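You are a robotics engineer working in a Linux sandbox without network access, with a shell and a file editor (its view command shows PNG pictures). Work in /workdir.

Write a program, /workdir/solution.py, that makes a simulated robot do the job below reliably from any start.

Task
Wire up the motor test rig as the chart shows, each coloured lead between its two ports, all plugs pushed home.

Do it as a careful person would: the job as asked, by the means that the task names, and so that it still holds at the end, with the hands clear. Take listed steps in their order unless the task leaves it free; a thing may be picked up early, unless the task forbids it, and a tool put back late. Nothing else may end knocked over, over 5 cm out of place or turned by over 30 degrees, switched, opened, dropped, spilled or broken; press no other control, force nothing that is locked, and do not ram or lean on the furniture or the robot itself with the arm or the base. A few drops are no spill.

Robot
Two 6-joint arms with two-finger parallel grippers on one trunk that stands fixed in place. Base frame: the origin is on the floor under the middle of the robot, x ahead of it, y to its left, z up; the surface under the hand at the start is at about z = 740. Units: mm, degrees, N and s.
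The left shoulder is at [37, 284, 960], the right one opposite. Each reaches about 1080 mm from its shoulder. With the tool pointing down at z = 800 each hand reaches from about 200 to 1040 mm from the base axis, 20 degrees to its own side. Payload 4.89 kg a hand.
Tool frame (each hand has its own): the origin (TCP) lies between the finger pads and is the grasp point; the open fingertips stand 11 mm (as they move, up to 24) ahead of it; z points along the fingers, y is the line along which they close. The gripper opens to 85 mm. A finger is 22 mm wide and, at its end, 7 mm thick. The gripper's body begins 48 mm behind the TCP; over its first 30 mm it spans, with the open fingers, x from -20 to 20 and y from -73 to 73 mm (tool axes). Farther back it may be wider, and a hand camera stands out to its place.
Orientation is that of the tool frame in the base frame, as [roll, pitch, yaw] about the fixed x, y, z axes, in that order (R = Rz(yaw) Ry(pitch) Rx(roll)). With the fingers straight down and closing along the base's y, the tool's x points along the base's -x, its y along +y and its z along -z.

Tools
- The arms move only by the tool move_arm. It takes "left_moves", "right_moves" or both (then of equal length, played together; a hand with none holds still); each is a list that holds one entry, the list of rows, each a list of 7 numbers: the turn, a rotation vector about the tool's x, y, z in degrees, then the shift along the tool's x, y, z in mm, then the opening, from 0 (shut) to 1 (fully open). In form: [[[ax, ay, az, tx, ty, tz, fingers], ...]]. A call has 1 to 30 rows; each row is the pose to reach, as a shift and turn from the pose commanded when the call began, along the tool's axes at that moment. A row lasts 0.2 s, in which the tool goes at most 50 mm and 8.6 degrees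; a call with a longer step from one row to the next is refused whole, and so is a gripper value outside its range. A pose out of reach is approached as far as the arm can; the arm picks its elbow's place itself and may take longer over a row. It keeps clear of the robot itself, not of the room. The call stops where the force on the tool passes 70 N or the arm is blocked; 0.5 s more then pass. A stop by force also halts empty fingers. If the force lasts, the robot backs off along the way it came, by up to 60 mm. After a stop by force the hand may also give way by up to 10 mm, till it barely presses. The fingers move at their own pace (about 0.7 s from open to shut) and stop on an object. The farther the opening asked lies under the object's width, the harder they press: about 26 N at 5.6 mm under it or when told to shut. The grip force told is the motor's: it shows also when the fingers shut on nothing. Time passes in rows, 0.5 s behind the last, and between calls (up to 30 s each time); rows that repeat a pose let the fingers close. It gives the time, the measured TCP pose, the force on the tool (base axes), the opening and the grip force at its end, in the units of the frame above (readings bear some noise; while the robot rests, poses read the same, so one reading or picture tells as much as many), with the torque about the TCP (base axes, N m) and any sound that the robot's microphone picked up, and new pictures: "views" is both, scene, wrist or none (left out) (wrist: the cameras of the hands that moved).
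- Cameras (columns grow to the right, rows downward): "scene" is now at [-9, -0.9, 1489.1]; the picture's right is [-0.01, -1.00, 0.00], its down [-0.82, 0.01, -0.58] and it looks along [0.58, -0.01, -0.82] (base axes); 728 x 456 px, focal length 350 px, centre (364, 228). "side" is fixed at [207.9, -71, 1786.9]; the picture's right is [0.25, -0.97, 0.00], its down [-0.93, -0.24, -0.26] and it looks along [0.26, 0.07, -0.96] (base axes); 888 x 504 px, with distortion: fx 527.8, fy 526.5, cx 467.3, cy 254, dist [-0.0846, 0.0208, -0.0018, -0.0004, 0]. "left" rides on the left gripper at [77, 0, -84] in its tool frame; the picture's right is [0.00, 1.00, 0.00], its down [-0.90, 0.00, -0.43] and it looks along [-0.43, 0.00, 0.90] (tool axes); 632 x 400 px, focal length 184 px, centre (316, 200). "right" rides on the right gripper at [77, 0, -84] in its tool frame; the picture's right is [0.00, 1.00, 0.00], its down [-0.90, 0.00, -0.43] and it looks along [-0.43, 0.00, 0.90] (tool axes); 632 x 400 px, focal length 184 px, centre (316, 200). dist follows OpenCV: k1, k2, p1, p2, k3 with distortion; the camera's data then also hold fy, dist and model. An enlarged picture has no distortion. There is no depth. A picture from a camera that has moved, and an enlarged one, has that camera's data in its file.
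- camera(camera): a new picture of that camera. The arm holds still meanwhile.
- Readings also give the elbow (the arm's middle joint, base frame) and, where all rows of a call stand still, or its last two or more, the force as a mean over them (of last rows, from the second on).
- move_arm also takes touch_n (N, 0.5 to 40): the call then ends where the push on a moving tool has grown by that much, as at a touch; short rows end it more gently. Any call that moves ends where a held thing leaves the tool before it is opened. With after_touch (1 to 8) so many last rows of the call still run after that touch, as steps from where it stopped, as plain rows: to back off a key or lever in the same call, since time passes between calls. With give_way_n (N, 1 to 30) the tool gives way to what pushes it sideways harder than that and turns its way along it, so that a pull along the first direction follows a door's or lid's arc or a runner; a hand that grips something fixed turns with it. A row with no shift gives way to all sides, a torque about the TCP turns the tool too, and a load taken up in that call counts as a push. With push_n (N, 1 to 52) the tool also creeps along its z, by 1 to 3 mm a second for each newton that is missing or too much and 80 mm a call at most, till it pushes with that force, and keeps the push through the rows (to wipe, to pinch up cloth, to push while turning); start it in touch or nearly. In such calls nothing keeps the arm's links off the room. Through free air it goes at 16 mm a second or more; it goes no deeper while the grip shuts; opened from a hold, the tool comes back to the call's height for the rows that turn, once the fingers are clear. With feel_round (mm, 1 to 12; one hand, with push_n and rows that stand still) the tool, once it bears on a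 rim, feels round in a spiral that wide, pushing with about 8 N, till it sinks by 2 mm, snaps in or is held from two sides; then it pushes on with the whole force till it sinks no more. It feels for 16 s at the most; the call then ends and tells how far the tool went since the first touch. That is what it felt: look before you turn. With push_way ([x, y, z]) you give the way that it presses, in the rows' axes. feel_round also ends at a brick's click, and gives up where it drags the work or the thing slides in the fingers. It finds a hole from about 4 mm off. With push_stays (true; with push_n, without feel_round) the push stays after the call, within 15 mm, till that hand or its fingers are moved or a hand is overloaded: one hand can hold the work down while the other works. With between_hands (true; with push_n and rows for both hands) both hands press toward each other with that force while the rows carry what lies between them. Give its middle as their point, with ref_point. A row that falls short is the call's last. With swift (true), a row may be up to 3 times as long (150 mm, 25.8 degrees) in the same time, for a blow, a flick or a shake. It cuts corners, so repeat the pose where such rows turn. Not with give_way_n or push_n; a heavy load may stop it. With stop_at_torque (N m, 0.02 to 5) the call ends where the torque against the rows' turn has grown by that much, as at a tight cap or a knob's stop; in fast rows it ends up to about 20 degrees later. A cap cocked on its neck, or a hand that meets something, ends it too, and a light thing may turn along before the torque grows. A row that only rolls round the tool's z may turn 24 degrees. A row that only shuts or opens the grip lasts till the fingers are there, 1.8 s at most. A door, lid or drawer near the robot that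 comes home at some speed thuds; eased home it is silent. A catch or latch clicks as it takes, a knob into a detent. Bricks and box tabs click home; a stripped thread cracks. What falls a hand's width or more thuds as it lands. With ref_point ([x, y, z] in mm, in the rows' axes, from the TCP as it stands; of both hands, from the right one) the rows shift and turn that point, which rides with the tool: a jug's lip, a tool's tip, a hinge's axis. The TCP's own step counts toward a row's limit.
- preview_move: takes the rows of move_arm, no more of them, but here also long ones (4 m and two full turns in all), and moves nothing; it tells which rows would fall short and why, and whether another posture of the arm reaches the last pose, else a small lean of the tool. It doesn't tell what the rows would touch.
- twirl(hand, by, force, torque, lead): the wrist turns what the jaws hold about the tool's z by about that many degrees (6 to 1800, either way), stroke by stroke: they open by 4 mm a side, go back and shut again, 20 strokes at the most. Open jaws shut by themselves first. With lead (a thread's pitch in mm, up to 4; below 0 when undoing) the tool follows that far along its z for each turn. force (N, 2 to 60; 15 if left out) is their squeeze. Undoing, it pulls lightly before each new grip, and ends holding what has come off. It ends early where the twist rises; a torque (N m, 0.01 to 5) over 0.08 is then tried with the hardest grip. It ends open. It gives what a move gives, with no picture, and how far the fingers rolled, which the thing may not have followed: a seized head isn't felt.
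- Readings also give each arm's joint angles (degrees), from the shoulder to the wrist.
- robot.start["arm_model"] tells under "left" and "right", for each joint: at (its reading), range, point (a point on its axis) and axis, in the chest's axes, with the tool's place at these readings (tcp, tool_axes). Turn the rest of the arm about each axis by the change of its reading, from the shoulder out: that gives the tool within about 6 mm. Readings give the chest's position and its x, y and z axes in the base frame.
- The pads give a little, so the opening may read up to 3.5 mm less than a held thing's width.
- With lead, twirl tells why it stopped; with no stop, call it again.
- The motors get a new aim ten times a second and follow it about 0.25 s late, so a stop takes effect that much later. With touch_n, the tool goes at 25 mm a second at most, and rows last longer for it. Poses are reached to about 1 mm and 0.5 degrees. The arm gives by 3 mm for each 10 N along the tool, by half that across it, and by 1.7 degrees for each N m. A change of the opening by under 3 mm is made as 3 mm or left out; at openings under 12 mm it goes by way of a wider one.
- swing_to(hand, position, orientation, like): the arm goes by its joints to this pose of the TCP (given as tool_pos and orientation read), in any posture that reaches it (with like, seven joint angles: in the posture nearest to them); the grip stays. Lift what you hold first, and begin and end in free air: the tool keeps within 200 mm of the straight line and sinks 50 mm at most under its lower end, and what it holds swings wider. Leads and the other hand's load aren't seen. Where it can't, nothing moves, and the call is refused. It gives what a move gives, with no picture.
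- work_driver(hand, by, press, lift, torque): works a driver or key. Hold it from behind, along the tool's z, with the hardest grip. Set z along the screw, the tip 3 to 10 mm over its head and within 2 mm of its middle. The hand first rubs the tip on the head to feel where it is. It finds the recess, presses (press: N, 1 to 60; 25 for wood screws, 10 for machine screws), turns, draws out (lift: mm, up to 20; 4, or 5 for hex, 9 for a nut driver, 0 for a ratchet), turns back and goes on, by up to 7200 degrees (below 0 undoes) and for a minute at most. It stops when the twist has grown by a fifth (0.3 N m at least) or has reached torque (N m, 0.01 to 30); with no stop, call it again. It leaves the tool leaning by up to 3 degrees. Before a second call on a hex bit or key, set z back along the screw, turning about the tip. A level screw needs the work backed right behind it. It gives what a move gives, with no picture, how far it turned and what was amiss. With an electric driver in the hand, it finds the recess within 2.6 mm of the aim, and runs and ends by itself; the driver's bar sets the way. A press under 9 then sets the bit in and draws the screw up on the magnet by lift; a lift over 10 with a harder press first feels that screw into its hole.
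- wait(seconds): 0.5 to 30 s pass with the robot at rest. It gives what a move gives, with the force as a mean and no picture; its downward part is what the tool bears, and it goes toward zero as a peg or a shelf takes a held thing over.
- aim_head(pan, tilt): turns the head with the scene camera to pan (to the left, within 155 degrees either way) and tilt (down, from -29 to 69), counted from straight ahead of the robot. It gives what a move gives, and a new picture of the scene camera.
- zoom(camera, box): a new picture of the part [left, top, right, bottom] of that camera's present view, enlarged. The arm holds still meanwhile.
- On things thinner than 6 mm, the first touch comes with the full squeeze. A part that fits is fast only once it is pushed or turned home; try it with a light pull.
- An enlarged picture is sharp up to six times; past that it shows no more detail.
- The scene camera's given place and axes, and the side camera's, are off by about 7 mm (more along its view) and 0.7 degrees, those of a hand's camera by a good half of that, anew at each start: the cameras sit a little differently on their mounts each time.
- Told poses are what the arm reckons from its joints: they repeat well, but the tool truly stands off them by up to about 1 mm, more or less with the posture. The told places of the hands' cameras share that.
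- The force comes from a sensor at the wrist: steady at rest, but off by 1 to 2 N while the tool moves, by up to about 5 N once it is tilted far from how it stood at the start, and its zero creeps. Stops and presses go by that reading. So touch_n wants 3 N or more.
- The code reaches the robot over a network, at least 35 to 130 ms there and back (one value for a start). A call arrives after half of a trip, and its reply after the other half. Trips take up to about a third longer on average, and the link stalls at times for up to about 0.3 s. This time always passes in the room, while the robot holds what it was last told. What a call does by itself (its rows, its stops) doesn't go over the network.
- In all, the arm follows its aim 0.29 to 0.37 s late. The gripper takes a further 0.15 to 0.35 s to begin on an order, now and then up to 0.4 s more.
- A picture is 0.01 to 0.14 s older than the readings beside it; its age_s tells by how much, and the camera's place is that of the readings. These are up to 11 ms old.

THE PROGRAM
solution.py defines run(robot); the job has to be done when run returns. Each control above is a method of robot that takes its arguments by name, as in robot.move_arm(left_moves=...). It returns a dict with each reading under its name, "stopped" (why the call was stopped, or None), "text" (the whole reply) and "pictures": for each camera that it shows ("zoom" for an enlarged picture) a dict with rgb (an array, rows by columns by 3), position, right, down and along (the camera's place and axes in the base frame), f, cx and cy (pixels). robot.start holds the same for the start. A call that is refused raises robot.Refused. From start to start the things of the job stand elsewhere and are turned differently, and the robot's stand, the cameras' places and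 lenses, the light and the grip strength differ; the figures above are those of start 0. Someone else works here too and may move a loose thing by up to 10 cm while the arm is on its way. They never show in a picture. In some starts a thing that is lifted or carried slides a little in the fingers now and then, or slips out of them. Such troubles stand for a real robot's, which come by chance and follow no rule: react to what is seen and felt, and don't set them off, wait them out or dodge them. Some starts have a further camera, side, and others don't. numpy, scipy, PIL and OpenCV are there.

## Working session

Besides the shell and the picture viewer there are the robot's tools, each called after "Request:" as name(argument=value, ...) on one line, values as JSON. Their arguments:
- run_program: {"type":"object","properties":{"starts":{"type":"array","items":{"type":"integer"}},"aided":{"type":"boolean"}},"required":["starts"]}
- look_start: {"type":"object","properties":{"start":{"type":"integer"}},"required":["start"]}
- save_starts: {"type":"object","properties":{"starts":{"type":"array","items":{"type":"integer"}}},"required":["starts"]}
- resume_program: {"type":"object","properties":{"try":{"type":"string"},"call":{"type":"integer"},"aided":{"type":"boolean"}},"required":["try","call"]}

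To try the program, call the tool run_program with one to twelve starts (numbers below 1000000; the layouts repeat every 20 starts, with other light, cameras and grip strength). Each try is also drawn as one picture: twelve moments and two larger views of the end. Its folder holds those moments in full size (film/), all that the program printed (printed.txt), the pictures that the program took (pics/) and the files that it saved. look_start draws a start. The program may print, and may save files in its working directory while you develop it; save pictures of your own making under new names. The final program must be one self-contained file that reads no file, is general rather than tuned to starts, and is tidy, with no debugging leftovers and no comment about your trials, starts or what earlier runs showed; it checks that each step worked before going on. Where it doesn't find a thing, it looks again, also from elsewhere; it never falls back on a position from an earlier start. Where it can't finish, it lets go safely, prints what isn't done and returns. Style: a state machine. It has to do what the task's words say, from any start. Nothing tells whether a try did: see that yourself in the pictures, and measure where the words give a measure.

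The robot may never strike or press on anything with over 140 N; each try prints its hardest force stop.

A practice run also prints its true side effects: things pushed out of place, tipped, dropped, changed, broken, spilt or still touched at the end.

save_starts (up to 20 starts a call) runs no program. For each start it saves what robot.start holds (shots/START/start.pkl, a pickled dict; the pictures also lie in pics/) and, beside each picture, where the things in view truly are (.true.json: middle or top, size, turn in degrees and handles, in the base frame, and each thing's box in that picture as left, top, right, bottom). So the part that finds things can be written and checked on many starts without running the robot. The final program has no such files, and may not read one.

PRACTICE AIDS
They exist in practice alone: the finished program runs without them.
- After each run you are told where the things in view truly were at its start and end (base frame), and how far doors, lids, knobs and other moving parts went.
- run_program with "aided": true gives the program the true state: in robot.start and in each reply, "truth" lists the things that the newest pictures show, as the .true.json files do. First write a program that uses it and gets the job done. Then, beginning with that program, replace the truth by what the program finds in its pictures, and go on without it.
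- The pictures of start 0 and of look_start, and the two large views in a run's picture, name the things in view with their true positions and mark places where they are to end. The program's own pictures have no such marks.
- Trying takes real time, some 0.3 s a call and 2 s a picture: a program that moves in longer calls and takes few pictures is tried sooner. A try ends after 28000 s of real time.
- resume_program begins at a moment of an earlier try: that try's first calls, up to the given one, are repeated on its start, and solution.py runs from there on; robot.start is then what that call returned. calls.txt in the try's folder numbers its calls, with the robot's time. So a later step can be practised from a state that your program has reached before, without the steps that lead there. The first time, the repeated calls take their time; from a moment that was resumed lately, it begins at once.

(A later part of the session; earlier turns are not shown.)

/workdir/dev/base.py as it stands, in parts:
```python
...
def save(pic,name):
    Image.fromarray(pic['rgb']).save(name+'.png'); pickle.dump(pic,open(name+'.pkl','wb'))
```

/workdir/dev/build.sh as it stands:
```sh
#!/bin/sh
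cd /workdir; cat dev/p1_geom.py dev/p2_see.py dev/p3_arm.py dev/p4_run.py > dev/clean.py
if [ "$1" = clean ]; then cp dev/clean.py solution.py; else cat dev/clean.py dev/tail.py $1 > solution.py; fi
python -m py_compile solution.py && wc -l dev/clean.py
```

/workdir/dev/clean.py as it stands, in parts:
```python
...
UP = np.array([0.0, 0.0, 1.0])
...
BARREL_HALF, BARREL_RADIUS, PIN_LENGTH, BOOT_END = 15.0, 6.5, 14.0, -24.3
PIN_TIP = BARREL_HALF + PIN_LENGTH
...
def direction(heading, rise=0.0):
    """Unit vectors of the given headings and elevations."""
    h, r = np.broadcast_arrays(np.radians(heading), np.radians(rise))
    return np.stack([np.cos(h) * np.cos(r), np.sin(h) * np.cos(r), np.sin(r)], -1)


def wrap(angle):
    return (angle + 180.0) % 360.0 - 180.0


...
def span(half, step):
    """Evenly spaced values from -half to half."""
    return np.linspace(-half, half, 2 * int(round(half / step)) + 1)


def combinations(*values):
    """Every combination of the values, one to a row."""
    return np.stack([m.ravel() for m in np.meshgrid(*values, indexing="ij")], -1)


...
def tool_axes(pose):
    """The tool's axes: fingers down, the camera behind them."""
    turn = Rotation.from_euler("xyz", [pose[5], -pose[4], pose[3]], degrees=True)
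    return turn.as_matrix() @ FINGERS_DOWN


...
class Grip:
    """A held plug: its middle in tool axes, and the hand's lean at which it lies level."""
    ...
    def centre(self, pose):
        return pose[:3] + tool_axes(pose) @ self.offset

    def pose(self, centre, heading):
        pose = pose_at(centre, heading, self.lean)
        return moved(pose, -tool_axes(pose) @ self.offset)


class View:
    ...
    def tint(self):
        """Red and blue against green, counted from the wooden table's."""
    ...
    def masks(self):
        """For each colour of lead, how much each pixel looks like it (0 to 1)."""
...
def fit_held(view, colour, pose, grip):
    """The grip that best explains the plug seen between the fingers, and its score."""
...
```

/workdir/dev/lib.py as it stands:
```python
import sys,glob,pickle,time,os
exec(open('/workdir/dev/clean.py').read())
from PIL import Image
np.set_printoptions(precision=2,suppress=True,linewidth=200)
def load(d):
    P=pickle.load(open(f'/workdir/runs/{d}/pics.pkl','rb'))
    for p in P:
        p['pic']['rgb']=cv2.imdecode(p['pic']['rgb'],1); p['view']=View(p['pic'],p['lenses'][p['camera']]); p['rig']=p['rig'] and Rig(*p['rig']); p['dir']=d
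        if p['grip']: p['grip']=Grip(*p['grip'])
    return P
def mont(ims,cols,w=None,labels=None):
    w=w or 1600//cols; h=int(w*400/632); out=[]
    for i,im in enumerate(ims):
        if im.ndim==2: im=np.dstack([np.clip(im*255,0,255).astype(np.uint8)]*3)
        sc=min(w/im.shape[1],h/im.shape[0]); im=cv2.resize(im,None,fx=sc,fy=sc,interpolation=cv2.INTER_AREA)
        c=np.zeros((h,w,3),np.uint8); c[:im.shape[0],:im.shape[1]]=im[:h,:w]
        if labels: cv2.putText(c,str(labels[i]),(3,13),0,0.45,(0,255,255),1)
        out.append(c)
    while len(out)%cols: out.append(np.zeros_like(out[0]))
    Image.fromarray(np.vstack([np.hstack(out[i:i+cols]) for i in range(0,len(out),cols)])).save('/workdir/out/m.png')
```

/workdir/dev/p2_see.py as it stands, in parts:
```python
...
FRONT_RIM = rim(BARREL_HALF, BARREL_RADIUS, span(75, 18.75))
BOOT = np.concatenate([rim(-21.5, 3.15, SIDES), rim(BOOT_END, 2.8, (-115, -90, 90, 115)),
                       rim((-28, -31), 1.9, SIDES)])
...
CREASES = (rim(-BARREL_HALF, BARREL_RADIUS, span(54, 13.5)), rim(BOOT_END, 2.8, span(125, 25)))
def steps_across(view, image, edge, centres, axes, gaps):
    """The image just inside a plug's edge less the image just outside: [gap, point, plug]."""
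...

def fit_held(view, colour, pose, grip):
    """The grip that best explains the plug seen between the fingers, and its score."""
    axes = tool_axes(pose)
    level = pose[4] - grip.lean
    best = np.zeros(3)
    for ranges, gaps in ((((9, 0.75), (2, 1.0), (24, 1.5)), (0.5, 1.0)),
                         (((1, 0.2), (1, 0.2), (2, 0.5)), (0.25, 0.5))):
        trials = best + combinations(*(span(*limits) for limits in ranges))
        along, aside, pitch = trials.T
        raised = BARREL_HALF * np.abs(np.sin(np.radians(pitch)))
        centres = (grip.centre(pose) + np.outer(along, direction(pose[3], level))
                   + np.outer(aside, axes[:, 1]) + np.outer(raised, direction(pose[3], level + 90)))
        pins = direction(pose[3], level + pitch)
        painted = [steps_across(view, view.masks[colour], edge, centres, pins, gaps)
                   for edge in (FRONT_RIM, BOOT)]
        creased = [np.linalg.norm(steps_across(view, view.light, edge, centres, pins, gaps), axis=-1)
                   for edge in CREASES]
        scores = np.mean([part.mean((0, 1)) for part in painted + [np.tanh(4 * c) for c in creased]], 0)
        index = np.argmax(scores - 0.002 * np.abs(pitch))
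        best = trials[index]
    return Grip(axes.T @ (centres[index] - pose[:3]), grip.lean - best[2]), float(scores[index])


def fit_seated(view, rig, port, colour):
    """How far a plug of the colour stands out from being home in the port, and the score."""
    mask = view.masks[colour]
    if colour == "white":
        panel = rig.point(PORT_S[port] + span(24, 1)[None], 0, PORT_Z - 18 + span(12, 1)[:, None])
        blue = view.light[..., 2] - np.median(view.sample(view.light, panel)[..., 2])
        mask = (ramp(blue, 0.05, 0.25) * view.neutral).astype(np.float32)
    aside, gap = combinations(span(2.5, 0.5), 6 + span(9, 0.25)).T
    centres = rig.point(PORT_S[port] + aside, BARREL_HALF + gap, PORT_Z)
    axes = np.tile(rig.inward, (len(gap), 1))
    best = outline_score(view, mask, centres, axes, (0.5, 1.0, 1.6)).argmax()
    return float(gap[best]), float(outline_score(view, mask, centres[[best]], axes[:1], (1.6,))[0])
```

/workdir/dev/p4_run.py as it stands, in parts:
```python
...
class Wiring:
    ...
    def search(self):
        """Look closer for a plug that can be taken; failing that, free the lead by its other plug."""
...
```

```bash
cd /workdir && cat > dev/t9.py <<'EOF'
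exec(open('/workdir/dev/lib.py').read())
def held_truth(p):
    T=[t for t in p['truth'] or [] if t['name']==p['colour']+' plug']
    t=min(T,key=lambda t:np.linalg.norm(np.array(t['centre'])-p['pose'][:3]),default=None)
    if t is None or np.linalg.norm(np.array(t['centre'])-p['pose'][:3])>50: return None
    ax=direction(t['yaw']+90,t['tilt']-90); return np.array(t['centre'])-5.5*ax,t['yaw']+90,t['tilt']-90
if __name__=='__main__':
  for d in sys.argv[1:]:
    for p in load(d):
        if p['state']=='align' and p['pic']['f']>700:
            T=held_truth(p)
            if not T: print(d,p['n'],'no truth'); continue
            c,h,pitch=T; pose=p['pose']; F=np.array([direction(pose[3]),direction(pose[3]+90),UP])
            g,sc=fit_held(p['view'],p['colour'],pose,p['grip'])
            tip=c+PIN_TIP*direction(h,pitch); et=g.centre(pose)+PIN_TIP*direction(pose[3],pose[4]-g.lean)
            print(d,p['n'],p['colour'][0],'true: shift',np.round(F@(c-p['grip'].centre(pose)),1),'yaw %.0f pitch %.0f'%(wrap(h-pose[3]),pitch),'| est pitch %.1f sc %.2f'%(pose[4]-g.lean,sc),'tip err',np.round(F@(et-tip),1))
EOF
python dev/t9.py 010_start3 010_start7 011_start0 011_start3 011_start7 012_start0 012_start1 012_start3 012_start7
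```

```text
010_start3 57 w true: shift [-2.2 -0.6  0.6] yaw 0 pitch 0 | est pitch 0.6 sc 0.67 tip err [ 2.4  0.6 -0.1]
010_start3 77 w true: shift [-2.6 -0.4  0.2] yaw 0 pitch 1 | est pitch 0.7 sc 0.72 tip err [ 2.4  0.4 -0.3]
010_start3 95 w true: shift [-3.2  0.1  0.7] yaw -1 pitch 0 | est pitch 0.1 sc 0.71 tip err [ 3.   0.7 -0.6]
010_start3 113 w true: shift [-3.8  0.2  2.1] yaw 0 pitch -5 | est pitch -5.1 sc 0.72 tip err [ 2.6 -0.1 -0.9]
010_start3 133 w true: shift [-3.3 -0.5  2.2] yaw 0 pitch -7 | est pitch -6.0 sc 0.72 tip err [ 2.8  1.1 -0.1]
010_start3 153 w true: shift [-3.7 -0.2  2.9] yaw -0 pitch -9 | est pitch -8.1 sc 0.74 tip err [ 3.2  0.8 -0.4]
010_start3 173 w true: shift [-4.3 -0.2  2.8] yaw 0 pitch -10 | est pitch -9.4 sc 0.74 tip err [ 2.4 -0.1 -0.1]
010_start3 193 w true: shift [-4.1  0.2  3.1] yaw -0 pitch -10 | est pitch -9.3 sc 0.71 tip err [ 3.1  0.5 -0.3]
010_start7 46 w true: shift [-3.1 -0.4  0.5] yaw -0 pitch 0 | est pitch 0.5 sc 0.65 tip err [ 2.5 -0.1 -0.1]
010_start7 64 w true: shift [-2.1 -0.   0.5] yaw -0 pitch 0 | est pitch 0.6 sc 0.65 tip err [ 2.1 -1.1 -0. ]
010_start7 82 w true: shift [-3.3 -0.7  1. ] yaw -0 pitch -3 | est pitch -2.3 sc 0.65 tip err [ 2.6 -0.4  0. ]
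010_start7 100 w true: shift [-3.6 -0.4  2. ] yaw -0 pitch -5 | est pitch -4.9 sc 0.67 tip err [ 2.2 -0.2 -0.6]
010_start7 118 w true: shift [-4.1 -0.3  2.4] yaw 0 pitch -8 | est pitch -7.4 sc 0.63 tip err [ 2.5 -0.7 -0.2]
010_start7 136 w true: shift [-3.8  0.4  2.3] yaw -0 pitch -9 | est pitch -2.7 sc 0.49 tip err [ 2.6 -1.3  1.6]
010_start7 154 w true: shift [-3.9  0.6  2.4] yaw -0 pitch -10 | est pitch 6.3 sc 0.48 tip err [-1.1 -1.3  7.3]
010_start7 172 w true: shift [-4.2 -0.3  3.4] yaw 0 pitch -10 | est pitch -2.8 sc 0.47 tip err [ 3.3 -0.7  1. ]
010_start7 190 w true: shift [-4.4  0.2  2.7] yaw 0 pitch -10 | est pitch -1.9 sc 0.49 tip err [ 3.5 -1.2  1.9]
011_start0 46 w true: shift [-2.4 -0.6  0.1] yaw 0 pitch 0 | est pitch 0.8 sc 0.76 tip err [1.8 1.7 0.5]
011_start0 71 w true: shift [-3.1  0.2 -0.1] yaw 0 pitch 2 | est pitch 2.0 sc 0.71 tip err [1.6 1.  0.6]
011_start0 96 b true: shift [-1.7  0.1  0.9] yaw 0 pitch 0 | est pitch 0.1 sc 0.92 tip err [ 2.6  1.3 -0.8]
011_start0 118 b true: shift [-2.8  0.4  0.1] yaw -0 pitch 0 | est pitch 0.1 sc 0.90 tip err [ 2.5  1.  -0. ]
011_start0 147 g true: shift [-2.5 -0.3 -1.8] yaw 0 pitch 8 | est pitch 5.2 sc 0.85 tip err [-0.9  1.3  1.7]
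011_start0 168 g true: shift [-3.7  0.5  0.5] yaw 0 pitch 0 | est pitch 0.0 sc 0.84 tip err [ 2.6  0.9 -0.5]
011_start0 191 g true: shift [-4.1  0.2  0.8] yaw 0 pitch 0 | est pitch -0.0 sc 0.82 tip err [ 3.4  0.7 -0.8]
011_start0 214 g true: shift [-3.7  0.1  0.9] yaw -1 pitch 0 | est pitch 0.6 sc 0.81 tip err [ 3.1  1.6 -0.4]
011_start0 239 r true: shift [-3.2 -0.4  0.2] yaw 0 pitch 0 | est pitch -0.3 sc 0.89 tip err [ 2.6  1.5 -0.2]
011_start0 260 r true: shift [-3.3 -0.2  0.1] yaw 0 pitch 0 | est pitch 0.2 sc 0.84 tip err [ 2.8  1.5 -0. ]
011_start3 46 w true: shift [-2.  -0.4 -0.1] yaw 0 pitch 0 | est pitch 0.2 sc 0.72 tip err [2.3 0.6 0.3]
011_start3 74 w true: shift [-1.8 -0.3  0.5] yaw -0 pitch 0 | est pitch 0.8 sc 0.68 tip err [2.8 0.7 0.1]
011_start3 94 b true: shift [-1.1 -0.6  0.2] yaw -0 pitch -1 | est pitch -1.2 sc 0.83 tip err [ 2.4  0.7 -0.1]
011_start3 118 b true: shift [-1.2  0.1 -0.2] yaw 0 pitch 0 | est pitch -0.3 sc 0.90 tip err [ 2.1 -0.2  0.2]
011_start3 139 g true: shift [-2.4 -0.3 -0.2] yaw 0 pitch 0 | est pitch -0.2 sc 0.91 tip err [2.8 0.3 0.2]
011_start3 159 g true: shift [-3.1 -0.1 -0.1] yaw 0 pitch 0 | est pitch 0.3 sc 0.86 tip err [2.5 0.5 0.3]
011_start3 184 r true: shift [-2.3  0.1 -2.4] yaw 0 pitch 11 | est pitch 6.2 sc 0.83 tip err [-1.8 -0.1  1.5]
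011_start3 211 r true: shift [-2.3 -0.5  0.3] yaw 0 pitch 0 | est pitch -0.4 sc 0.87 tip err [ 0.8  1.  -0.4]
011_start7 46 w true: shift [-1.4  0.2 -0. ] yaw -0 pitch 0 | est pitch 0.8 sc 0.64 tip err [ 1.8 -0.8  0.6]
011_start7 67 w true: shift [-2.5 -0.6 -0.2] yaw 0 pitch 0 | est pitch -0.0 sc 0.67 tip err [ 1.6 -0.   0.2]
011_start7 88 b true: shift [-2.3  0.4 -0. ] yaw -0 pitch 0 | est pitch -0.4 sc 0.90 tip err [ 1.6 -0.6 -0.1]
011_start7 110 b true: shift [-2.4  0.4 -0.2] yaw 1 pitch 0 | est pitch -0.7 sc 0.88 tip err [ 1.8 -1.2 -0. ]
011_start7 132 g true: shift [-1.4  0.2 -0. ] yaw -0 pitch 0 | est pitch 0.5 sc 0.91 tip err [ 1.6 -0.2  0.3]
011_start7 153 g true: shift [-2.5 -0.2 -0.1] yaw -0 pitch 0 | est pitch -0.0 sc 0.90 tip err [ 2.1 -0.3  0.1]
011_start7 178 r true: shift [-2.1 -0.3 -0.2] yaw -0 pitch 0 | est pitch -0.2 sc 0.92 tip err [1.5 0.2 0.3]
011_start7 199 r true: shift [-2.4 -0.4 -0.3] yaw -0 pitch 0 | est pitch -0.2 sc 0.91 tip err [ 2.2 -0.2  0.2]
012_start0 48 w true: shift [-2.9 -0.6 -0.1] yaw 0 pitch 0 | est pitch 0.4 sc 0.79 tip err [3.2 1.5 0.4]
012_start0 70 w true: shift [-0.3 -0.9 -5.3] yaw -6 pitch 41 | est pitch 7.0 sc 0.44 tip err [ 3.6  1.6 -8.3]
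012_start0 94 w true: shift [-1.6  0.2  3.4] yaw -3 pitch 14 | est pitch -24.9 sc 0.35 tip err [ -1.7   3.9 -16.3]
012_start0 119 w true: shift [-6.3 -0.3  2.4] yaw 0 pitch 13 | est pitch 2.0 sc 0.53 tip err [ 9.7  2.3 -7.4]
012_start0 140 w true: shift [-4.2 -0.1  3.5] yaw 0 pitch 14 | est pitch 14.9 sc 0.60 tip err [1.3 0.9 0.8]
012_start0 159 w true: shift [-6.8 -0.   2.9] yaw 0 pitch 12 | est pitch 11.8 sc 0.64 tip err [1.9 1.2 0.2]
012_start0 178 w true: shift [-6.5 -0.3  2.4] yaw -0 pitch 13 | est pitch 13.5 sc 0.65 tip err [1.9 1.4 1.3]
012_start0 197 w true: shift [-5.9 -0.3  1.9] yaw 0 pitch 13 | est pitch 13.7 sc 0.61 tip err [0.7 1.3 1.9]
012_start0 216 w true: shift [-6.7  0.   3.3] yaw 0 pitch 13 | est pitch 14.1 sc 0.65 tip err [1.3 0.9 0.9]
012_start0 235 w true: shift [-6.5 -0.4  2.1] yaw 0 pitch 13 | est pitch 13.6 sc 0.62 tip err [1.2 1.3 1.7]
012_start0 254 w true: shift [-6.3 -0.4  3. ] yaw 0 pitch 11 | est pitch 11.1 sc 0.66 tip err [2.5 1.2 0.1]
012_start0 273 w true: shift [-6.2 -0.1  2.3] yaw 0 pitch 10 | est pitch 9.7 sc 0.63 tip err [1.6 1.2 0.1]
012_start0 292 w true: shift [-6.4 -0.3  3.1] yaw 0 pitch 13 | est pitch 12.7 sc 0.66 tip err [ 2.5  1.1 -0. ]
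012_start0 311 w true: shift [-6.5  0.3  2.3] yaw 0 pitch 11 | est pitch 10.6 sc 0.65 tip err [2.  1.1 0.2]
012_start0 330 w true: shift [-6.9 -0.   2.5] yaw 0 pitch 10 | est pitch 11.7 sc 0.63 tip err [1.3 1.  1.5]
012_start0 349 w true: shift [-5.2  0.2  2.1] yaw 0 pitch 10 | est pitch 11.9 sc 0.62 tip err [1.2 0.5 1.8]
012_start0 368 b true: shift [-1.9 -0.1  0.5] yaw 0 pitch 0 | est pitch -0.4 sc 0.92 tip err [ 3.2  0.9 -0.6]
012_start0 390 b true: shift [-3.  -0.1  0.4] yaw 0 pitch 0 | est pitch -0.4 sc 0.88 tip err [ 2.5  1.4 -0.5]
012_start0 413 g true: shift [-1.2  0.1 -1.8] yaw 0 pitch 0 | est pitch -0.9 sc 0.91 tip err [-0.1  0.7  1.6]
012_start0 434 g true: shift [-3.3  0.2 -0.1] yaw 0 pitch 0 | est pitch 0.2 sc 0.89 tip err [2.7 0.9 0.2]
012_start0 456 r true: shift [-2.8 -0.3  0.7] yaw 0 pitch -1 | est pitch -0.1 sc 0.88 tip err [ 3.2  1.4 -0.2]
012_start0 478 r true: shift [-3.1  0.1  0.2] yaw 0 pitch 0 | est pitch -0.6 sc 0.88 tip err [ 2.5  0.8 -0.4]
012_start0 500 y true: shift [-2.7 -0.3  0.7] yaw 0 pitch 1 | est pitch 1.5 sc 0.93 tip err [ 3.3  1.3 -0.1]
012_start0 522 y true: shift [-3.1 -0.1 -0.2] yaw -0 pitch 5 | est pitch 3.4 sc 0.87 tip err [0.7 1.8 0.3]
012_start1 65 w true: shift [-3.   0.1  0. ] yaw 0 pitch 0 | est pitch 0.8 sc 0.67 tip err [4.4 0.6 0.5]
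012_start1 87 w true: shift [-3.7  0.4  0.1] yaw 0 pitch -1 | est pitch -4.6 sc 0.62 tip err [ 2.9  1.4 -0.7]
012_start1 119 b true: shift [-3.   0.   0.3] yaw 0 pitch 0 | est pitch -0.7 sc 0.92 tip err [ 3.7  0.7 -0.5]
012_start1 141 b true: shift [-2.5 -0.3  0.9] yaw 0 pitch 0 | est pitch 0.1 sc 0.94 tip err [ 3.8  0.9 -0.9]
012_start1 163 g true: shift [-3.3 -0.9  2.2] yaw 0 pitch -6 | est pitch -5.5 sc 0.93 tip err [ 3.5  1.1 -0.5]
012_start1 185 g true: shift [-2.9 -0.3  2.2] yaw 2 pitch -5 | est pitch -4.6 sc 0.86 tip err [ 5.  -0.4 -0.8]
012_start1 233 r true: shift [-3.4 -0.2 -0.4] yaw -1 pitch 0 | est pitch -0.7 sc 0.86 tip err [3.2 1.3 0.3]
012_start1 255 r true: shift [-2.8 -0.4  0.6] yaw 0 pitch 0 | est pitch -0.0 sc 0.93 tip err [ 3.5  1.  -0.6]
012_start1 279 y true: shift [-3.6  0.3  1.8] yaw -0 pitch -3 | est pitch -3.5 sc 0.90 tip err [ 3.9  0.7 -1.1]
012_start1 301 y true: shift [-2.5 -1.   0.7] yaw 0 pitch 0 | est pitch -0.6 sc 0.94 tip err [ 3.6  1.2 -0.9]
012_start3 48 w true: shift [-1.8 -0.3  0.2] yaw 0 pitch -1 | est pitch -0.5 sc 0.71 tip err [ 2.3 -0.1  0.2]
012_start3 70 w true: shift [-1.8 -0.8  1. ] yaw 0 pitch 0 | est pitch 0.9 sc 0.72 tip err [ 2.9  0.5 -0.3]
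012_start3 104 b true: shift [-1.7 -0.2  0.9] yaw 0 pitch 0 | est pitch 0.2 sc 0.91 tip err [ 2.8  0.1 -0.8]
012_start3 126 b true: shift [-2.7 -0.1  0.4] yaw 0 pitch 0 | est pitch 0.1 sc 0.91 tip err [ 3.3 -0.2 -0.3]
012_start3 149 g true: shift [-2.5 -0.2 -0.3] yaw 0 pitch 0 | est pitch -0.0 sc 0.91 tip err [2.9 0.2 0.3]
012_start3 171 g true: shift [-2.  -0.2 -0.1] yaw -0 pitch 0 | est pitch -0.4 sc 0.88 tip err [1.1 0.3 0. ]
012_start3 193 r true: shift [-2.5  0.4  0. ] yaw 0 pitch 0 | est pitch -0.4 sc 0.85 tip err [ 2.7 -0.4 -0.1]
012_start3 215 r true: shift [-2.5 -0.7 -0.2] yaw 0 pitch 0 | est pitch -0.6 sc 0.90 tip err [1.7 0.5 0. ]
012_start3 237 y true: shift [-2.2 -0.1  1.7] yaw -1 pitch -7 | est pitch -6.8 sc 0.90 tip err [1.4 0.7 0.1]
012_start3 259 y true: shift [-1.5 -1.2  0.6] yaw 0 pitch 0 | est pitch -0.3 sc 0.89 tip err [ 1.1  0.4 -0.6]
012_start7 49 w true: shift [-2.  -0.3  0.5] yaw -0 pitch 0 | est pitch 0.6 sc 0.62 tip err [ 3.1 -0.2 -0. ]
012_start7 71 w true: shift [-1.5  0.1  0.6] yaw -0 pitch 0 | est pitch -0.0 sc 0.61 tip err [ 2.  -0.9 -0.6]
012_start7 93 b true: shift [-1.  -0.1  0.2] yaw -0 pitch 0 | est pitch 0.1 sc 0.91 tip err [ 1.9  0.1 -0.2]
012_start7 115 b true: shift [-1.9 -0.1  0.5] yaw 1 pitch 0 | est pitch -0.5 sc 0.84 tip err [ 1.9 -0.8 -0.7]
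012_start7 138 g true: shift [-1.7 -0.2  0.3] yaw -0 pitch 0 | est pitch -0.0 sc 0.91 tip err [ 2.5  0.3 -0.3]
012_start7 160 g true: shift [-2.  -0.1 -0.2] yaw -0 pitch 0 | est pitch -0.0 sc 0.90 tip err [ 1.1 -0.6  0.2]
012_start7 182 r true: shift [-2.2  0.1  0.1] yaw -0 pitch -1 | est pitch -0.3 sc 0.94 tip err [ 2.6 -0.3  0.3]
012_start7 204 r true: shift [-1.9  0.1  0. ] yaw 1 pitch 0 | est pitch -0.5 sc 0.89 tip err [ 1.7 -1.3 -0.1]
012_start7 226 y true: shift [-1.4  0.1  1.9] yaw -0 pitch -5 | est pitch -5.7 sc 0.90 tip err [ 1.3 -1.  -0.7]
012_start7 248 y true: shift [-2.4 -0.2  0.5] yaw -0 pitch 0 | est pitch -1.0 sc 0.83 tip err [ 1.1 -0.1 -0.8]
```

```bash
cd /workdir && cat > dev/t10.py <<'EOF'
exec(open('/workdir/dev/lib.py').read())
rows=[]
for a in sys.argv[1:]:
    d,sel=a.split(':'); sel=sel.split(',')
    for p in load(d):
        if str(p['n']) in sel:
            v=p['view']; t=v.tint@np.array([-0.73,0.68])
            g=lambda m:np.dstack([np.clip(m*255,0,255).astype(np.uint8)]*3)
            rows.append(np.vstack([x[20:380,236:396] for x in (v.rgb,g(v.masks['white']),g(t/0.25+0.2))]))
Image.fromarray(np.hstack(rows)).save('out/m.png')
EOF
python dev/t10.py 012_start0:48,70,94,119,140 010_start7:136 012_start1:65,87 012_start7:49 012_start3:48
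```

```text
(no output)
```

View /workdir/out/m.png

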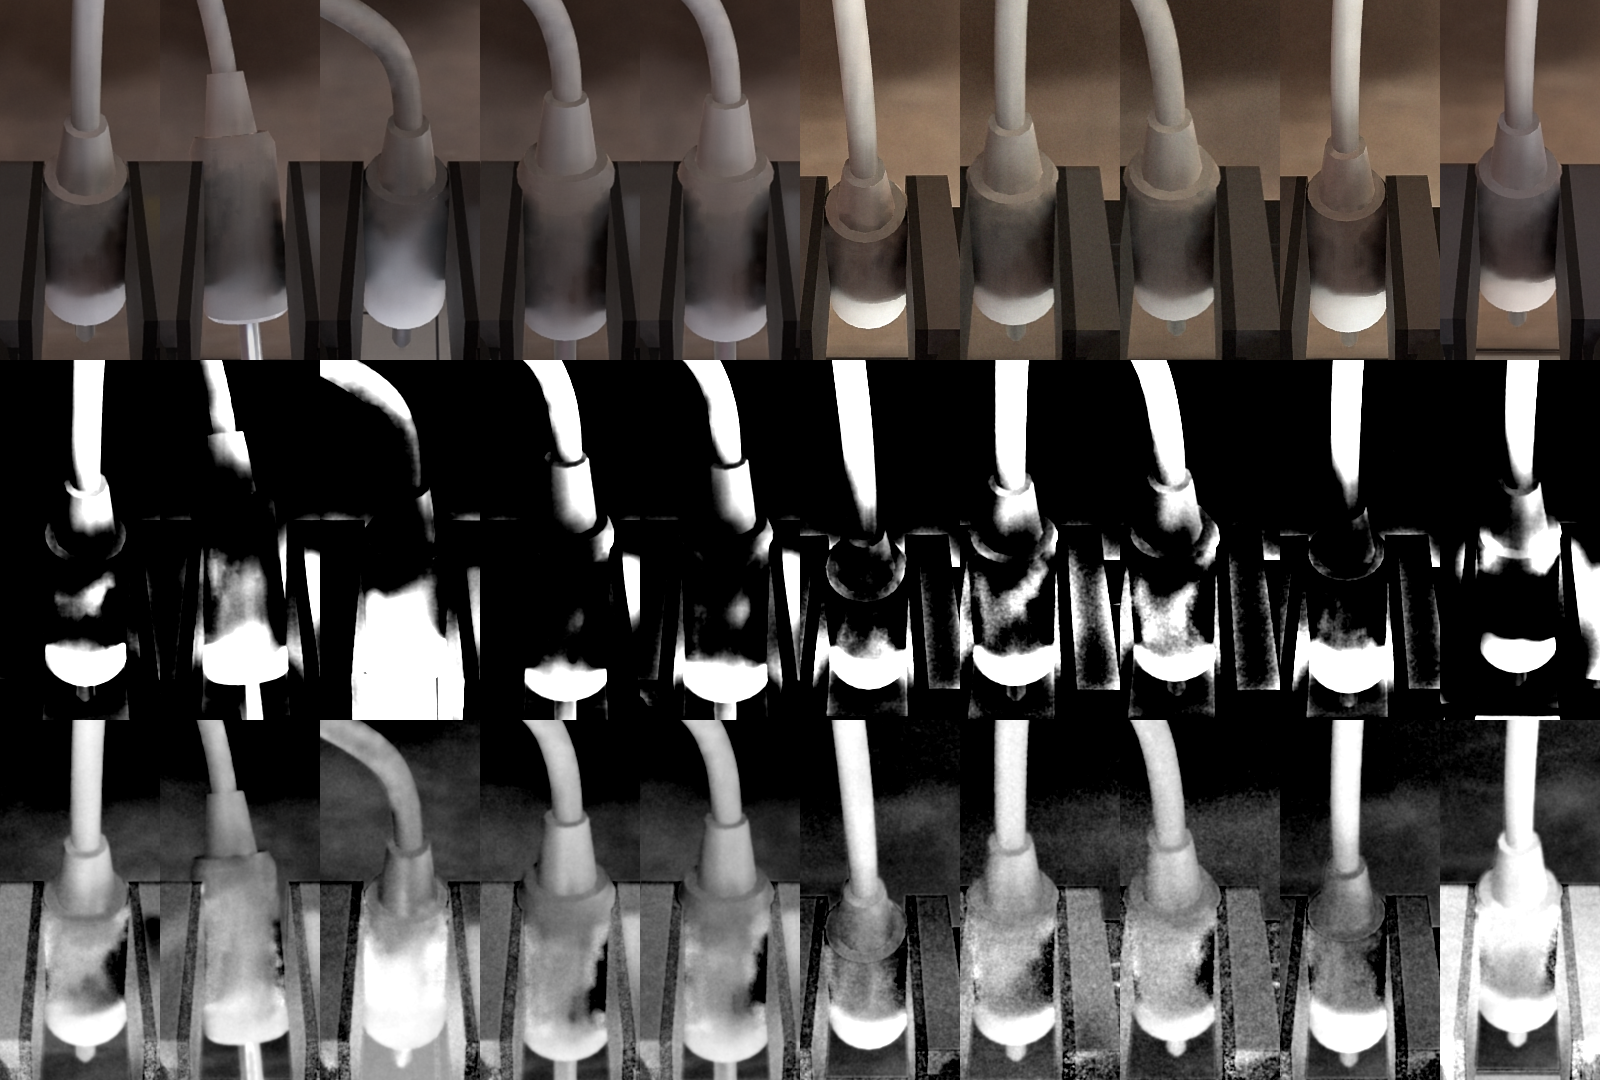

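```bash
cd /workdir && python - <<'EOF'
p='dev/p2_see.py'; s=open(p).read()
s=s.replace('''    level = pose[4] - grip.lean
    best = np.zeros(3)
''','''    level = pose[4] - grip.lean
    # Shaded by the hand, a white plug is no brighter than the table, only paler.
    paint = view.tint @ np.float32([-9, 8.5]) if colour == "white" else view.masks[colour]
    best = np.zeros(3)
''')
s=s.replace('''painted = [steps_across(view, view.masks[colour], edge, centres, pins, gaps)
''','''painted = [np.clip(steps_across(view, paint, edge, centres, pins, gaps), -1, 1)
''')
s=s.replace("((9, 0.75), (2, 1.0), (24, 1.5))","((9, 0.5), (2, 1.0), (24, 1.0))")
open(p,'w').write(s)
EOF
dev/build.sh; python dev/t9.py 010_start3 010_start7 011_start0 011_start3 011_start7 012_start0 012_start1 012_start3 012_start7 | grep " w "
```

```text
1152 dev/clean.py
010_start3 57 w true: shift [-2.2 -0.6  0.6] yaw 0 pitch 0 | est pitch 0.6 sc 0.84 tip err [ 2.5  0.6 -0.1]
010_start3 77 w true: shift [-2.6 -0.4  0.2] yaw 0 pitch 1 | est pitch 1.2 sc 0.85 tip err [2.6 0.2 0.1]
010_start3 95 w true: shift [-3.2  0.1  0.7] yaw -1 pitch 0 | est pitch 0.6 sc 0.86 tip err [ 2.9  0.7 -0.3]
010_start3 113 w true: shift [-3.8  0.2  2.1] yaw 0 pitch -5 | est pitch -4.6 sc 0.88 tip err [ 2.9 -0.1 -0.7]
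010_start3 133 w true: shift [-3.3 -0.5  2.2] yaw 0 pitch -7 | est pitch -5.5 sc 0.89 tip err [3.2 1.1 0. ]
010_start3 153 w true: shift [-3.7 -0.2  2.9] yaw -0 pitch -9 | est pitch -7.6 sc 0.90 tip err [ 3.6  0.8 -0.3]
010_start3 173 w true: shift [-4.3 -0.2  2.8] yaw 0 pitch -10 | est pitch -8.9 sc 0.88 tip err [ 2.8 -0.1  0.1]
010_start3 193 w true: shift [-4.1  0.2  3.1] yaw -0 pitch -10 | est pitch -9.3 sc 0.87 tip err [ 3.3  0.5 -0.3]
010_start7 46 w true: shift [-3.1 -0.4  0.5] yaw -0 pitch 0 | est pitch 0.5 sc 0.82 tip err [ 2.5 -0.1 -0.1]
010_start7 64 w true: shift [-2.1 -0.   0.5] yaw -0 pitch 0 | est pitch 1.1 sc 0.84 tip err [ 2.1 -0.9  0.3]
010_start7 82 w true: shift [-3.3 -0.7  1. ] yaw -0 pitch -3 | est pitch -1.8 sc 0.83 tip err [ 2.8 -0.2  0.2]
010_start7 100 w true: shift [-3.6 -0.4  2. ] yaw -0 pitch -5 | est pitch -5.4 sc 0.86 tip err [ 1.7 -0.2 -0.7]
010_start7 118 w true: shift [-4.1 -0.3  2.4] yaw 0 pitch -8 | est pitch -7.4 sc 0.83 tip err [ 2.7 -0.5 -0.2]
010_start7 136 w true: shift [-3.8  0.4  2.3] yaw -0 pitch -9 | est pitch -8.7 sc 0.87 tip err [ 1.7 -0.7  0.2]
010_start7 154 w true: shift [-3.9  0.6  2.4] yaw -0 pitch -10 | est pitch -10.2 sc 0.87 tip err [ 1.8 -1.1  0.2]
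010_start7 172 w true: shift [-4.2 -0.3  3.4] yaw 0 pitch -10 | est pitch -9.8 sc 0.87 tip err [ 2.7 -0.3 -0.7]
010_start7 190 w true: shift [-4.4  0.2  2.7] yaw 0 pitch -10 | est pitch -9.4 sc 0.84 tip err [ 2.9 -0.8  0. ]
011_start0 46 w true: shift [-2.4 -0.6  0.1] yaw 0 pitch 0 | est pitch 0.8 sc 0.85 tip err [2.  1.7 0.5]
011_start0 71 w true: shift [-3.1  0.2 -0.1] yaw 0 pitch 2 | est pitch 2.5 sc 0.79 tip err [1.7 1.2 1. ]
011_start3 46 w true: shift [-2.  -0.4 -0.1] yaw 0 pitch 0 | est pitch 0.2 sc 0.88 tip err [2.5 0.6 0.3]
011_start3 74 w true: shift [-1.8 -0.3  0.5] yaw -0 pitch 0 | est pitch 0.8 sc 0.86 tip err [2.8 0.7 0.1]
011_start7 46 w true: shift [-1.4  0.2 -0. ] yaw -0 pitch 0 | est pitch 0.8 sc 0.83 tip err [ 1.7 -0.4  0.6]
011_start7 67 w true: shift [-2.5 -0.6 -0.2] yaw 0 pitch 0 | est pitch -0.0 sc 0.78 tip err [1.6 0.2 0.2]
012_start0 48 w true: shift [-2.9 -0.6 -0.1] yaw 0 pitch 0 | est pitch 0.9 sc 0.86 tip err [3.2 1.3 0.8]
012_start0 70 w true: shift [-0.3 -0.9 -5.3] yaw -6 pitch 41 | est pitch 7.0 sc 0.52 tip err [ 2.9  1.6 -8.3]
012_start0 94 w true: shift [-1.6  0.2  3.4] yaw -3 pitch 14 | est pitch 14.6 sc 0.57 tip err [3.4 2.7 0.7]
012_start0 119 w true: shift [-6.3 -0.3  2.4] yaw 0 pitch 13 | est pitch 3.0 sc 0.58 tip err [ 9.4  2.1 -6.6]
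012_start0 140 w true: shift [-4.2 -0.1  3.5] yaw 0 pitch 14 | est pitch 2.9 sc 0.56 tip err [10.   2.5 -8.3]
012_start0 159 w true: shift [-6.8 -0.   2.9] yaw 0 pitch 12 | est pitch 11.8 sc 0.79 tip err [1.9 1.2 0.2]
012_start0 178 w true: shift [-6.5 -0.3  2.4] yaw -0 pitch 13 | est pitch 13.5 sc 0.74 tip err [1.9 1.4 1.3]
012_start0 197 w true: shift [-5.9 -0.3  1.9] yaw 0 pitch 13 | est pitch 2.7 sc 0.58 tip err [ 8.7  2.5 -6.4]
012_start0 216 w true: shift [-6.7  0.   3.3] yaw 0 pitch 13 | est pitch 12.1 sc 0.73 tip err [ 2.4  0.9 -0.6]
012_start0 235 w true: shift [-6.5 -0.4  2.1] yaw 0 pitch 13 | est pitch 13.1 sc 0.71 tip err [1.2 1.3 1.3]
012_start0 254 w true: shift [-6.3 -0.4  3. ] yaw 0 pitch 11 | est pitch 12.6 sc 0.71 tip err [1.3 1.2 1.2]
012_start0 273 w true: shift [-6.2 -0.1  2.3] yaw 0 pitch 10 | est pitch 9.7 sc 0.74 tip err [1.6 1.2 0.1]
012_start0 292 w true: shift [-6.4 -0.3  3.1] yaw 0 pitch 13 | est pitch 12.2 sc 0.73 tip err [ 2.4  1.1 -0.4]
012_start0 311 w true: shift [-6.5  0.3  2.3] yaw 0 pitch 11 | est pitch 1.6 sc 0.57 tip err [ 8.6  2.1 -6.6]
012_start0 330 w true: shift [-6.9 -0.   2.5] yaw 0 pitch 10 | est pitch 1.2 sc 0.56 tip err [ 8.8  2.2 -6.5]
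012_start0 349 w true: shift [-5.2  0.2  2.1] yaw 0 pitch 10 | est pitch 9.4 sc 0.68 tip err [ 2.5  0.5 -0.1]
012_start1 65 w true: shift [-3.   0.1  0. ] yaw 0 pitch 0 | est pitch 0.8 sc 0.81 tip err [4.4 0.6 0.5]
012_start1 87 w true: shift [-3.7  0.4  0.1] yaw 0 pitch -1 | est pitch -0.6 sc 0.78 tip err [3.5 0.8 0.3]
012_start3 48 w true: shift [-1.8 -0.3  0.2] yaw 0 pitch -1 | est pitch -0.0 sc 0.87 tip err [ 2.7 -0.1  0.3]
012_start3 70 w true: shift [-1.8 -0.8  1. ] yaw 0 pitch 0 | est pitch 0.9 sc 0.88 tip err [ 2.9  0.5 -0.3]
012_start7 49 w true: shift [-2.  -0.3  0.5] yaw -0 pitch 0 | est pitch 0.6 sc 0.85 tip err [ 2.9 -0.  -0. ]
012_start7 71 w true: shift [-1.5  0.1  0.6] yaw -0 pitch 0 | est pitch 0.5 sc 0.76 tip err [ 2.1 -0.7 -0.2]
```

```bash
cd /workdir && python - <<'EOF'
p='dev/p2_see.py'; s=open(p).read()
a=s.index("\ndef fit_held"); b=s.index("def fit_seated")
s=s[:a]+'''def fit_held(view, colour, pose, grip):
    """The grip that best explains the plug seen between the fingers, and its score."""
    axes = tool_axes(pose)
    level = pose[4] - grip.lean
    frame = np.array([direction(pose[3], level), axes[:, 1], direction(pose[3], level + 90)])
    # Shaded by the hand, a white plug is no brighter than the table, only paler.
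    paint = view.tint @ np.float32([-9, 8.5]) if colour == "white" else view.masks[colour]
    seeds = np.zeros((1, 3))
    for ranges, gaps in ((((9, 0.5), (2, 0.5), (24, 1.0)), (0.4, 0.8)),
                         (((0.4, 0.2), (0.2, 0.2), (0.5, 0.5)), (0.25, 0.5))):
        trials = (seeds[:, None] + combinations(*(span(*limits) for limits in ranges))).reshape(-1, 3)
        along, aside, pitch = trials.T
        raised = BARREL_HALF * np.abs(np.sin(np.radians(pitch)))
        centres = grip.centre(pose) + np.stack([along, aside, raised], 1) @ frame
        pins = direction(pose[3], level + pitch)
        parts = [np.clip(steps_across(view, paint, edge, centres, pins, gaps), -1, 1)
                 for edge in (FRONT_RIM, BOOT)]
        parts += [np.tanh(4 * np.linalg.norm(steps_across(view, view.light, edge, centres, pins, gaps), axis=-1))
                  for edge in CREASES]
        scores = np.mean([part.mean((0, 1)) for part in parts], 0)
        seeds = trials[np.argsort(scores)[-200:]]
    best = scores.argmax()
    return Grip(axes.T @ (centres[best] - pose[:3]), grip.lean - pitch[best]), float(scores[best])


'''+s[b:]
open(p,'w').write(s)
EOF
dev/build.sh; time python dev/t9.py 010_start3 010_start7 011_start0 011_start3 011_start7 012_start0 012_start1 012_start3 012_start7 > out/t9.txt; python - <<'EOF'
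import re
for l in open('/workdir/out/t9.txt'):
    m=re.search(r'pitch (\S+) \| est pitch (\S+) sc (\S+)',l); t,e,s=map(float,m.groups())
    if abs(t-e)>1.8 or s<0.76: print(l.strip())
EOF
```

```text
1151 dev/clean.py
011_start0 147 g true: shift [-2.5 -0.3 -1.8] yaw 0 pitch 8 | est pitch 5.7 sc 0.85 tip err [-1.   1.1  2.1]
011_start3 184 r true: shift [-2.3  0.1 -2.4] yaw 0 pitch 11 | est pitch 6.2 sc 0.84 tip err [-1.9 -0.1  1.5]
012_start0 70 w true: shift [-0.3 -0.9 -5.3] yaw -6 pitch 41 | est pitch 8.0 sc 0.52 tip err [ 2.9  1.7 -7.6]
012_start0 94 w true: shift [-1.6  0.2  3.4] yaw -3 pitch 14 | est pitch 14.6 sc 0.57 tip err [3.4 2.6 0.7]
012_start0 119 w true: shift [-6.3 -0.3  2.4] yaw 0 pitch 13 | est pitch 14.0 sc 0.71 tip err [1.4 0.9 1.7]
012_start0 140 w true: shift [-4.2 -0.1  3.5] yaw 0 pitch 14 | est pitch 15.4 sc 0.69 tip err [1.3 1.1 1.2]
012_start0 178 w true: shift [-6.5 -0.3  2.4] yaw -0 pitch 13 | est pitch 14.0 sc 0.74 tip err [1.8 1.4 1.7]
012_start0 197 w true: shift [-5.9 -0.3  1.9] yaw 0 pitch 13 | est pitch 11.7 sc 0.68 tip err [1.9 1.3 0.4]
012_start0 216 w true: shift [-6.7  0.   3.3] yaw 0 pitch 13 | est pitch 14.1 sc 0.74 tip err [1.4 0.9 0.9]
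012_start0 235 w true: shift [-6.5 -0.4  2.1] yaw 0 pitch 13 | est pitch 13.6 sc 0.71 tip err [1.1 1.3 1.7]
012_start0 254 w true: shift [-6.3 -0.4  3. ] yaw 0 pitch 11 | est pitch 13.1 sc 0.72 tip err [1.4 1.2 1.6]
012_start0 273 w true: shift [-6.2 -0.1  2.3] yaw 0 pitch 10 | est pitch 9.7 sc 0.74 tip err [1.6 1.2 0.1]
012_start0 292 w true: shift [-6.4 -0.3  3.1] yaw 0 pitch 13 | est pitch 12.2 sc 0.73 tip err [ 2.4  1.1 -0.4]
012_start0 311 w true: shift [-6.5  0.3  2.3] yaw 0 pitch 11 | est pitch 10.6 sc 0.72 tip err [1.8 1.  0.2]
012_start0 330 w true: shift [-6.9 -0.   2.5] yaw 0 pitch 10 | est pitch 10.2 sc 0.70 tip err [2.3 1.2 0.4]
012_start0 349 w true: shift [-5.2  0.2  2.1] yaw 0 pitch 10 | est pitch 11.9 sc 0.68 tip err [1.4 0.5 1.8]
real	0m25.741s
user	0m23.704s
sys	0m3.260s
```

```bash
cd /workdir && for s in 1 3 7 0; do grep seats runs/012_start$s/log.txt | tail -1; done; grep -h "push" runs/012_start[137]/log.txt | grep -v "#" | awk '{printf "%s%s ", $5,($6=="snap"?"*":"")} END{print ""}'; grep -v "^  #" runs/012_start1/log.txt | grep -E "rig|job|SETB|grasp\?" | cut -c1-250 | sed -n 1,75p
```

```text
   seats -1.5|1.00 -1.2|1.00 -1.2|0.99 -1.5|0.96 -1.0|1.00 -1.2|1.00 -1.2|0.99 -0.2|0.93 -1.2|1.00 -0.2|0.91
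   seats -1.5|0.99 -1.2|1.00 -0.8|0.99 -1.5|0.99 -1.2|0.99 -1.5|1.00 -1.5|0.99 0.0|0.91 -1.2|0.99 0.0|0.89
   seats -1.2|0.95 -1.2|1.00 -1.8|0.96 -1.8|0.99 -1.2|0.96 -1.5|1.00 -1.5|0.98 -0.2|0.90 -1.5|0.99 0.0|0.88
   seats -1.0|1.00 -0.8|1.00 -1.0|1.00 -1.2|0.99 -0.8|1.00 -1.0|0.99 -1.2|0.99 10.2|0.01 -1.0|1.00 0.5|0.97
6.7 16.0* 7.2 10.3 14.3* 8.6 15.4* 8.1 15.4* 7.5 13.9* 6.8 16.1* 7.6 13.5* 7.7 14.2* 8.3 15.2* 7.7 14.0* 7.7 14.5* 7.8 15.2* 8.1 15.1* 8.4 15.2* 7.6 14.5* 7.9 13.8* 7.7 14.3* 7.1 13.5* 1.0 12.9* 7.4 13.8* 8.2 15.0* 7.7 14.8* 8.1 14.5* 7.6 14.5* 7.3 14.9* 7.4 13.8* 7.7 14.6* 7.4 14.3* 7.3 13.9* 7.3 13.9* 
   rig [639.8   3.8  -0.4] r(267,75,-2|0.96) r(317,72,-1|0.95) g(-215,113,25|0.94) g(-170,136,26|0.93) b(187,72,-1|0.95) b(137,74,-1|0.95) y(-122,96,7|0.90) y(-73,102,7|0.89) w(63,90,-8|0.92) w(13,96,-8|0.90)
   grasp? (26, array([ 0., 15.]), '', 0.0, 0.94)
   grasp? (26, array([ 0., 15.]), '', 0.0, 0.93)
   job green None (np.float64(380.0), np.float64(100.0)) fly [-214.6  113.   746.5]
   grasp? (26, array([ 0., 15.]), '', 0.0, 0.94)
   grasp? (26, array([ 0., 15.]), '', 0.0, 0.97)
   rig [639.8   3.8  -0.4] r(317,72,-1|0.95) r(266,74,-2|0.95) g(379,94,5|0.94) g(426,86,4|0.93) b(187,72,-1|0.95) b(137,74,-1|0.95) y(-122,96,7|0.90) y(-73,102,7|0.88) w(63,91,-8|0.93) w(14,97,-8|0.88)
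   grasp? (26, array([ 0., 15.]), '', 0.0, 0.9)
   grasp? (26, array([ 0., 15.]), '', 0.0, 0.88)
   job yellow None (np.float64(-360.0), np.float64(100.0)) fly [-122.1   95.7  746.5]
   grasp? (26, array([ 0., 15.]), '', 0.0, 0.9)
   grasp? (26, array([ 0., 15.]), '', 0.0, 1.0)
   rig [639.8   3.8  -0.4] r(266,75,-2|0.96) r(316,72,-2|0.95) g(379,94,5|0.94) g(426,86,4|0.93) b(187,72,-1|0.96) b(137,74,-1|0.95) y(-359,103,8|0.89) y(-232,193,59|0.75) w(63,90,-8|0.92) w(13,96,-8|0.90)
   grasp? (26, array([ 0., 15.]), '', 0.0, 0.92)
   grasp? (26, array([ 0., 15.]), '', 0.0, 0.9)
   job white 9 None  [ 13.3  96.5 746.5]
   grasp? (26, array([ 0., 15.]), '', 0.0, 0.9)
   grasp? (26, array([ 0., 15.]), '', 0.0, 0.95)
   rig [639.8   3.8  -0.4] r(266,75,-2|0.96) r(316,72,-2|0.95) g(379,94,5|0.95) g(426,86,4|0.93) b(187,72,-1|0.95) b(137,74,-1|0.95) y(-359,103,8|0.89) y(-232,193,60|0.74) w(-18,121,71|0.88)
   grasp? (26, array([ 0., 15.]), '', 0.0, 0.88)
   job white 7 None  [-18.  120.7 746.5]
   grasp? (26, array([ 0., 15.]), '', 0.0, 0.88)
   grasp? (26, array([ 0., 15.]), '', 0.0, 0.86)
   rig [639.8   3.8  -0.4] r(267,75,-2|0.96) r(317,72,-1|0.95) g(379,94,5|0.94) g(426,86,4|0.93) b(187,72,-1|0.95) b(137,74,-2|0.95) y(-359,103,8|0.89) y(-232,193,59|0.76)
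   rig [639.8   3.8  -0.4] r(266,75,-2|0.96) r(316,72,-2|0.95) g(379,94,5|0.94) g(426,86,4|0.93) b(137,73,-2|0.95) b(187,72,-1|0.95) y(-359,103,8|0.89) y(-232,193,59|0.75)
   grasp? (26, array([ 0., 15.]), '', 0.0, 0.95)
   grasp? (26, array([ 0., 15.]), '', 0.0, 0.95)
   job blue 8 None  [136.6  73.5 746.5]
   grasp? (26, array([ 0., 15.]), '', 0.0, 0.95)
   grasp? (26, array([ 0., 15.]), '', 0.0, 0.98)
   rig [639.8   3.8  -0.4] r(267,75,-2|0.96) r(316,72,-2|0.95) g(379,94,5|0.95) g(426,86,4|0.93) b(28,135,77|0.91) y(-359,103,8|0.89) y(-231,193,59|0.75)
   grasp? (26, array([ 0., 15.]), '', 0.0, 0.91)
   job blue 5 None  [ 27.7 134.5 746.5]
   grasp? (26, array([ 0., 15.]), '', 0.0, 0.91)
   grasp? (26, array([ 0., 15.]), '', 0.0, 0.93)
   rig [639.8   3.8  -0.4] r(266,74,-2|0.95) r(316,72,-2|0.95) g(379,94,5|0.94) g(426,86,4|0.93) y(-359,103,8|0.89) y(-232,193,59|0.74)
   grasp? (26, array([ 0., 15.]), '', 0.0, 0.94)
   grasp? (26, array([ 0., 15.]), '', 0.0, 0.93)
   job green 6 None  [379.4  93.7 746.5]
   grasp? (26, array([ 0., 15.]), '', 0.0, 0.94)
   grasp? (26, array([ 0., 15.]), '', 0.0, 0.95)
   rig [639.8   3.8  -0.4] r(255,96,53|0.83) r(248,79,63|0.82) g(168,173,100|0.88) y(-359,102,8|0.89) y(-232,193,59|0.75)
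   grasp? (23, array([ 0., 15.]), '', 0.26, 0.88)
   job green 3 None  [167.7 173.  746.5]
   grasp? (23, array([ 0., 15.]), '', 0.26, 0.88)
   grasp? (23, array([ 0., 15.]), '', 0.61, 0.91)
   rig [639.8   3.8  -0.4] r(248,79,64|0.85) r(252,98,51|0.81) y(-359,102,8|0.89) y(-231,193,59|0.75)
   grasp? (17, array([ 0., 15.]), 'rough', 1.3, 0.85)
   grasp? (23, array([ 0., 15.]), '', 0.79, 0.81)
   job red 4 None  [252.4  98.4 746.5]
   grasp? (23, array([ 0., 15.]), '', 0.79, 0.81)
   grasp? (23, array([ 0., 15.]), '', 0.79, 0.99)
SETBACK the fingers came down on something
   rig [639.8   3.8  -0.4] r(248,78,65|0.87) r(252,98,51|0.82) y(-359,102,8|0.89) y(-232,193,59|0.74)
   grasp? (17, array([ 0., 15.]), 'rough', 1.28, 0.87)
   grasp? (20, array([ 0., 15.]), 'rough', 1.2, 0.82)
   job red 4 None  [252.3  98.3 746.5]
   grasp? (20, array([ 0., 15.]), 'rough', 1.2, 0.82)
   grasp? (20, array([ 0., 15.]), 'rough', 1.2, 0.99)
   rig [639.8   3.8  -0.4] r(323,96,-7|0.94) r(200,156,-48|0.92) y(-359,102,8|0.90) y(-231,193,59|0.74)
   grasp? (26, array([ 0., 15.]), '', 0.0, 0.94)
   grasp? (26, array([ 0., 15.]), '', 0.0, 0.92)
   job red 4 None  [200.  156.1 746.5]
   grasp? (26, array([ 0., 15.]), '', 0.0, 0.92)
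   grasp? (26, array([ 0., 15.]), '', 0.0, 1.0)
   rig [639.8   3.8  -0.4] r(225,137,78|0.94) y(-359,102,8|0.90) y(-231,193,59|0.75)
   grasp? (26, array([ 0., 15.]), '', 0.0, 0.94)
   job red 1 None  [225.2 136.8 746.5]
   grasp? (26, array([ 0., 15.]), '', 0.0, 0.94)
   grasp? (26, array([ 0., 15.]), '', 0.0, 1.0)
   rig [639.8   3.8  -0.4] y(-359,102,8|0.90) y(-231,193,59|0.76)
   grasp? (26, array([ 0., 15.]), '', 0.0, 0.9)
   grasp? (26, array([ 0., 15.]), '', 0.0, 0.76)
   job yellow 2 None fly [-359.4  102.3  746.5]
   grasp? (26, array([ 0., 15.]), '', 0.0, 0.9)
```

```bash
cd /workdir && python - <<'EOF'
exec(open('/workdir/dev/lib.py').read())
P=[p for p in load('012_start1') if p['state']=='look']
mont([p['pic']['rgb'][40:330] for p in P],3,labels=[p['n'] for p in P])
EOF
```

```text
(no output)
```

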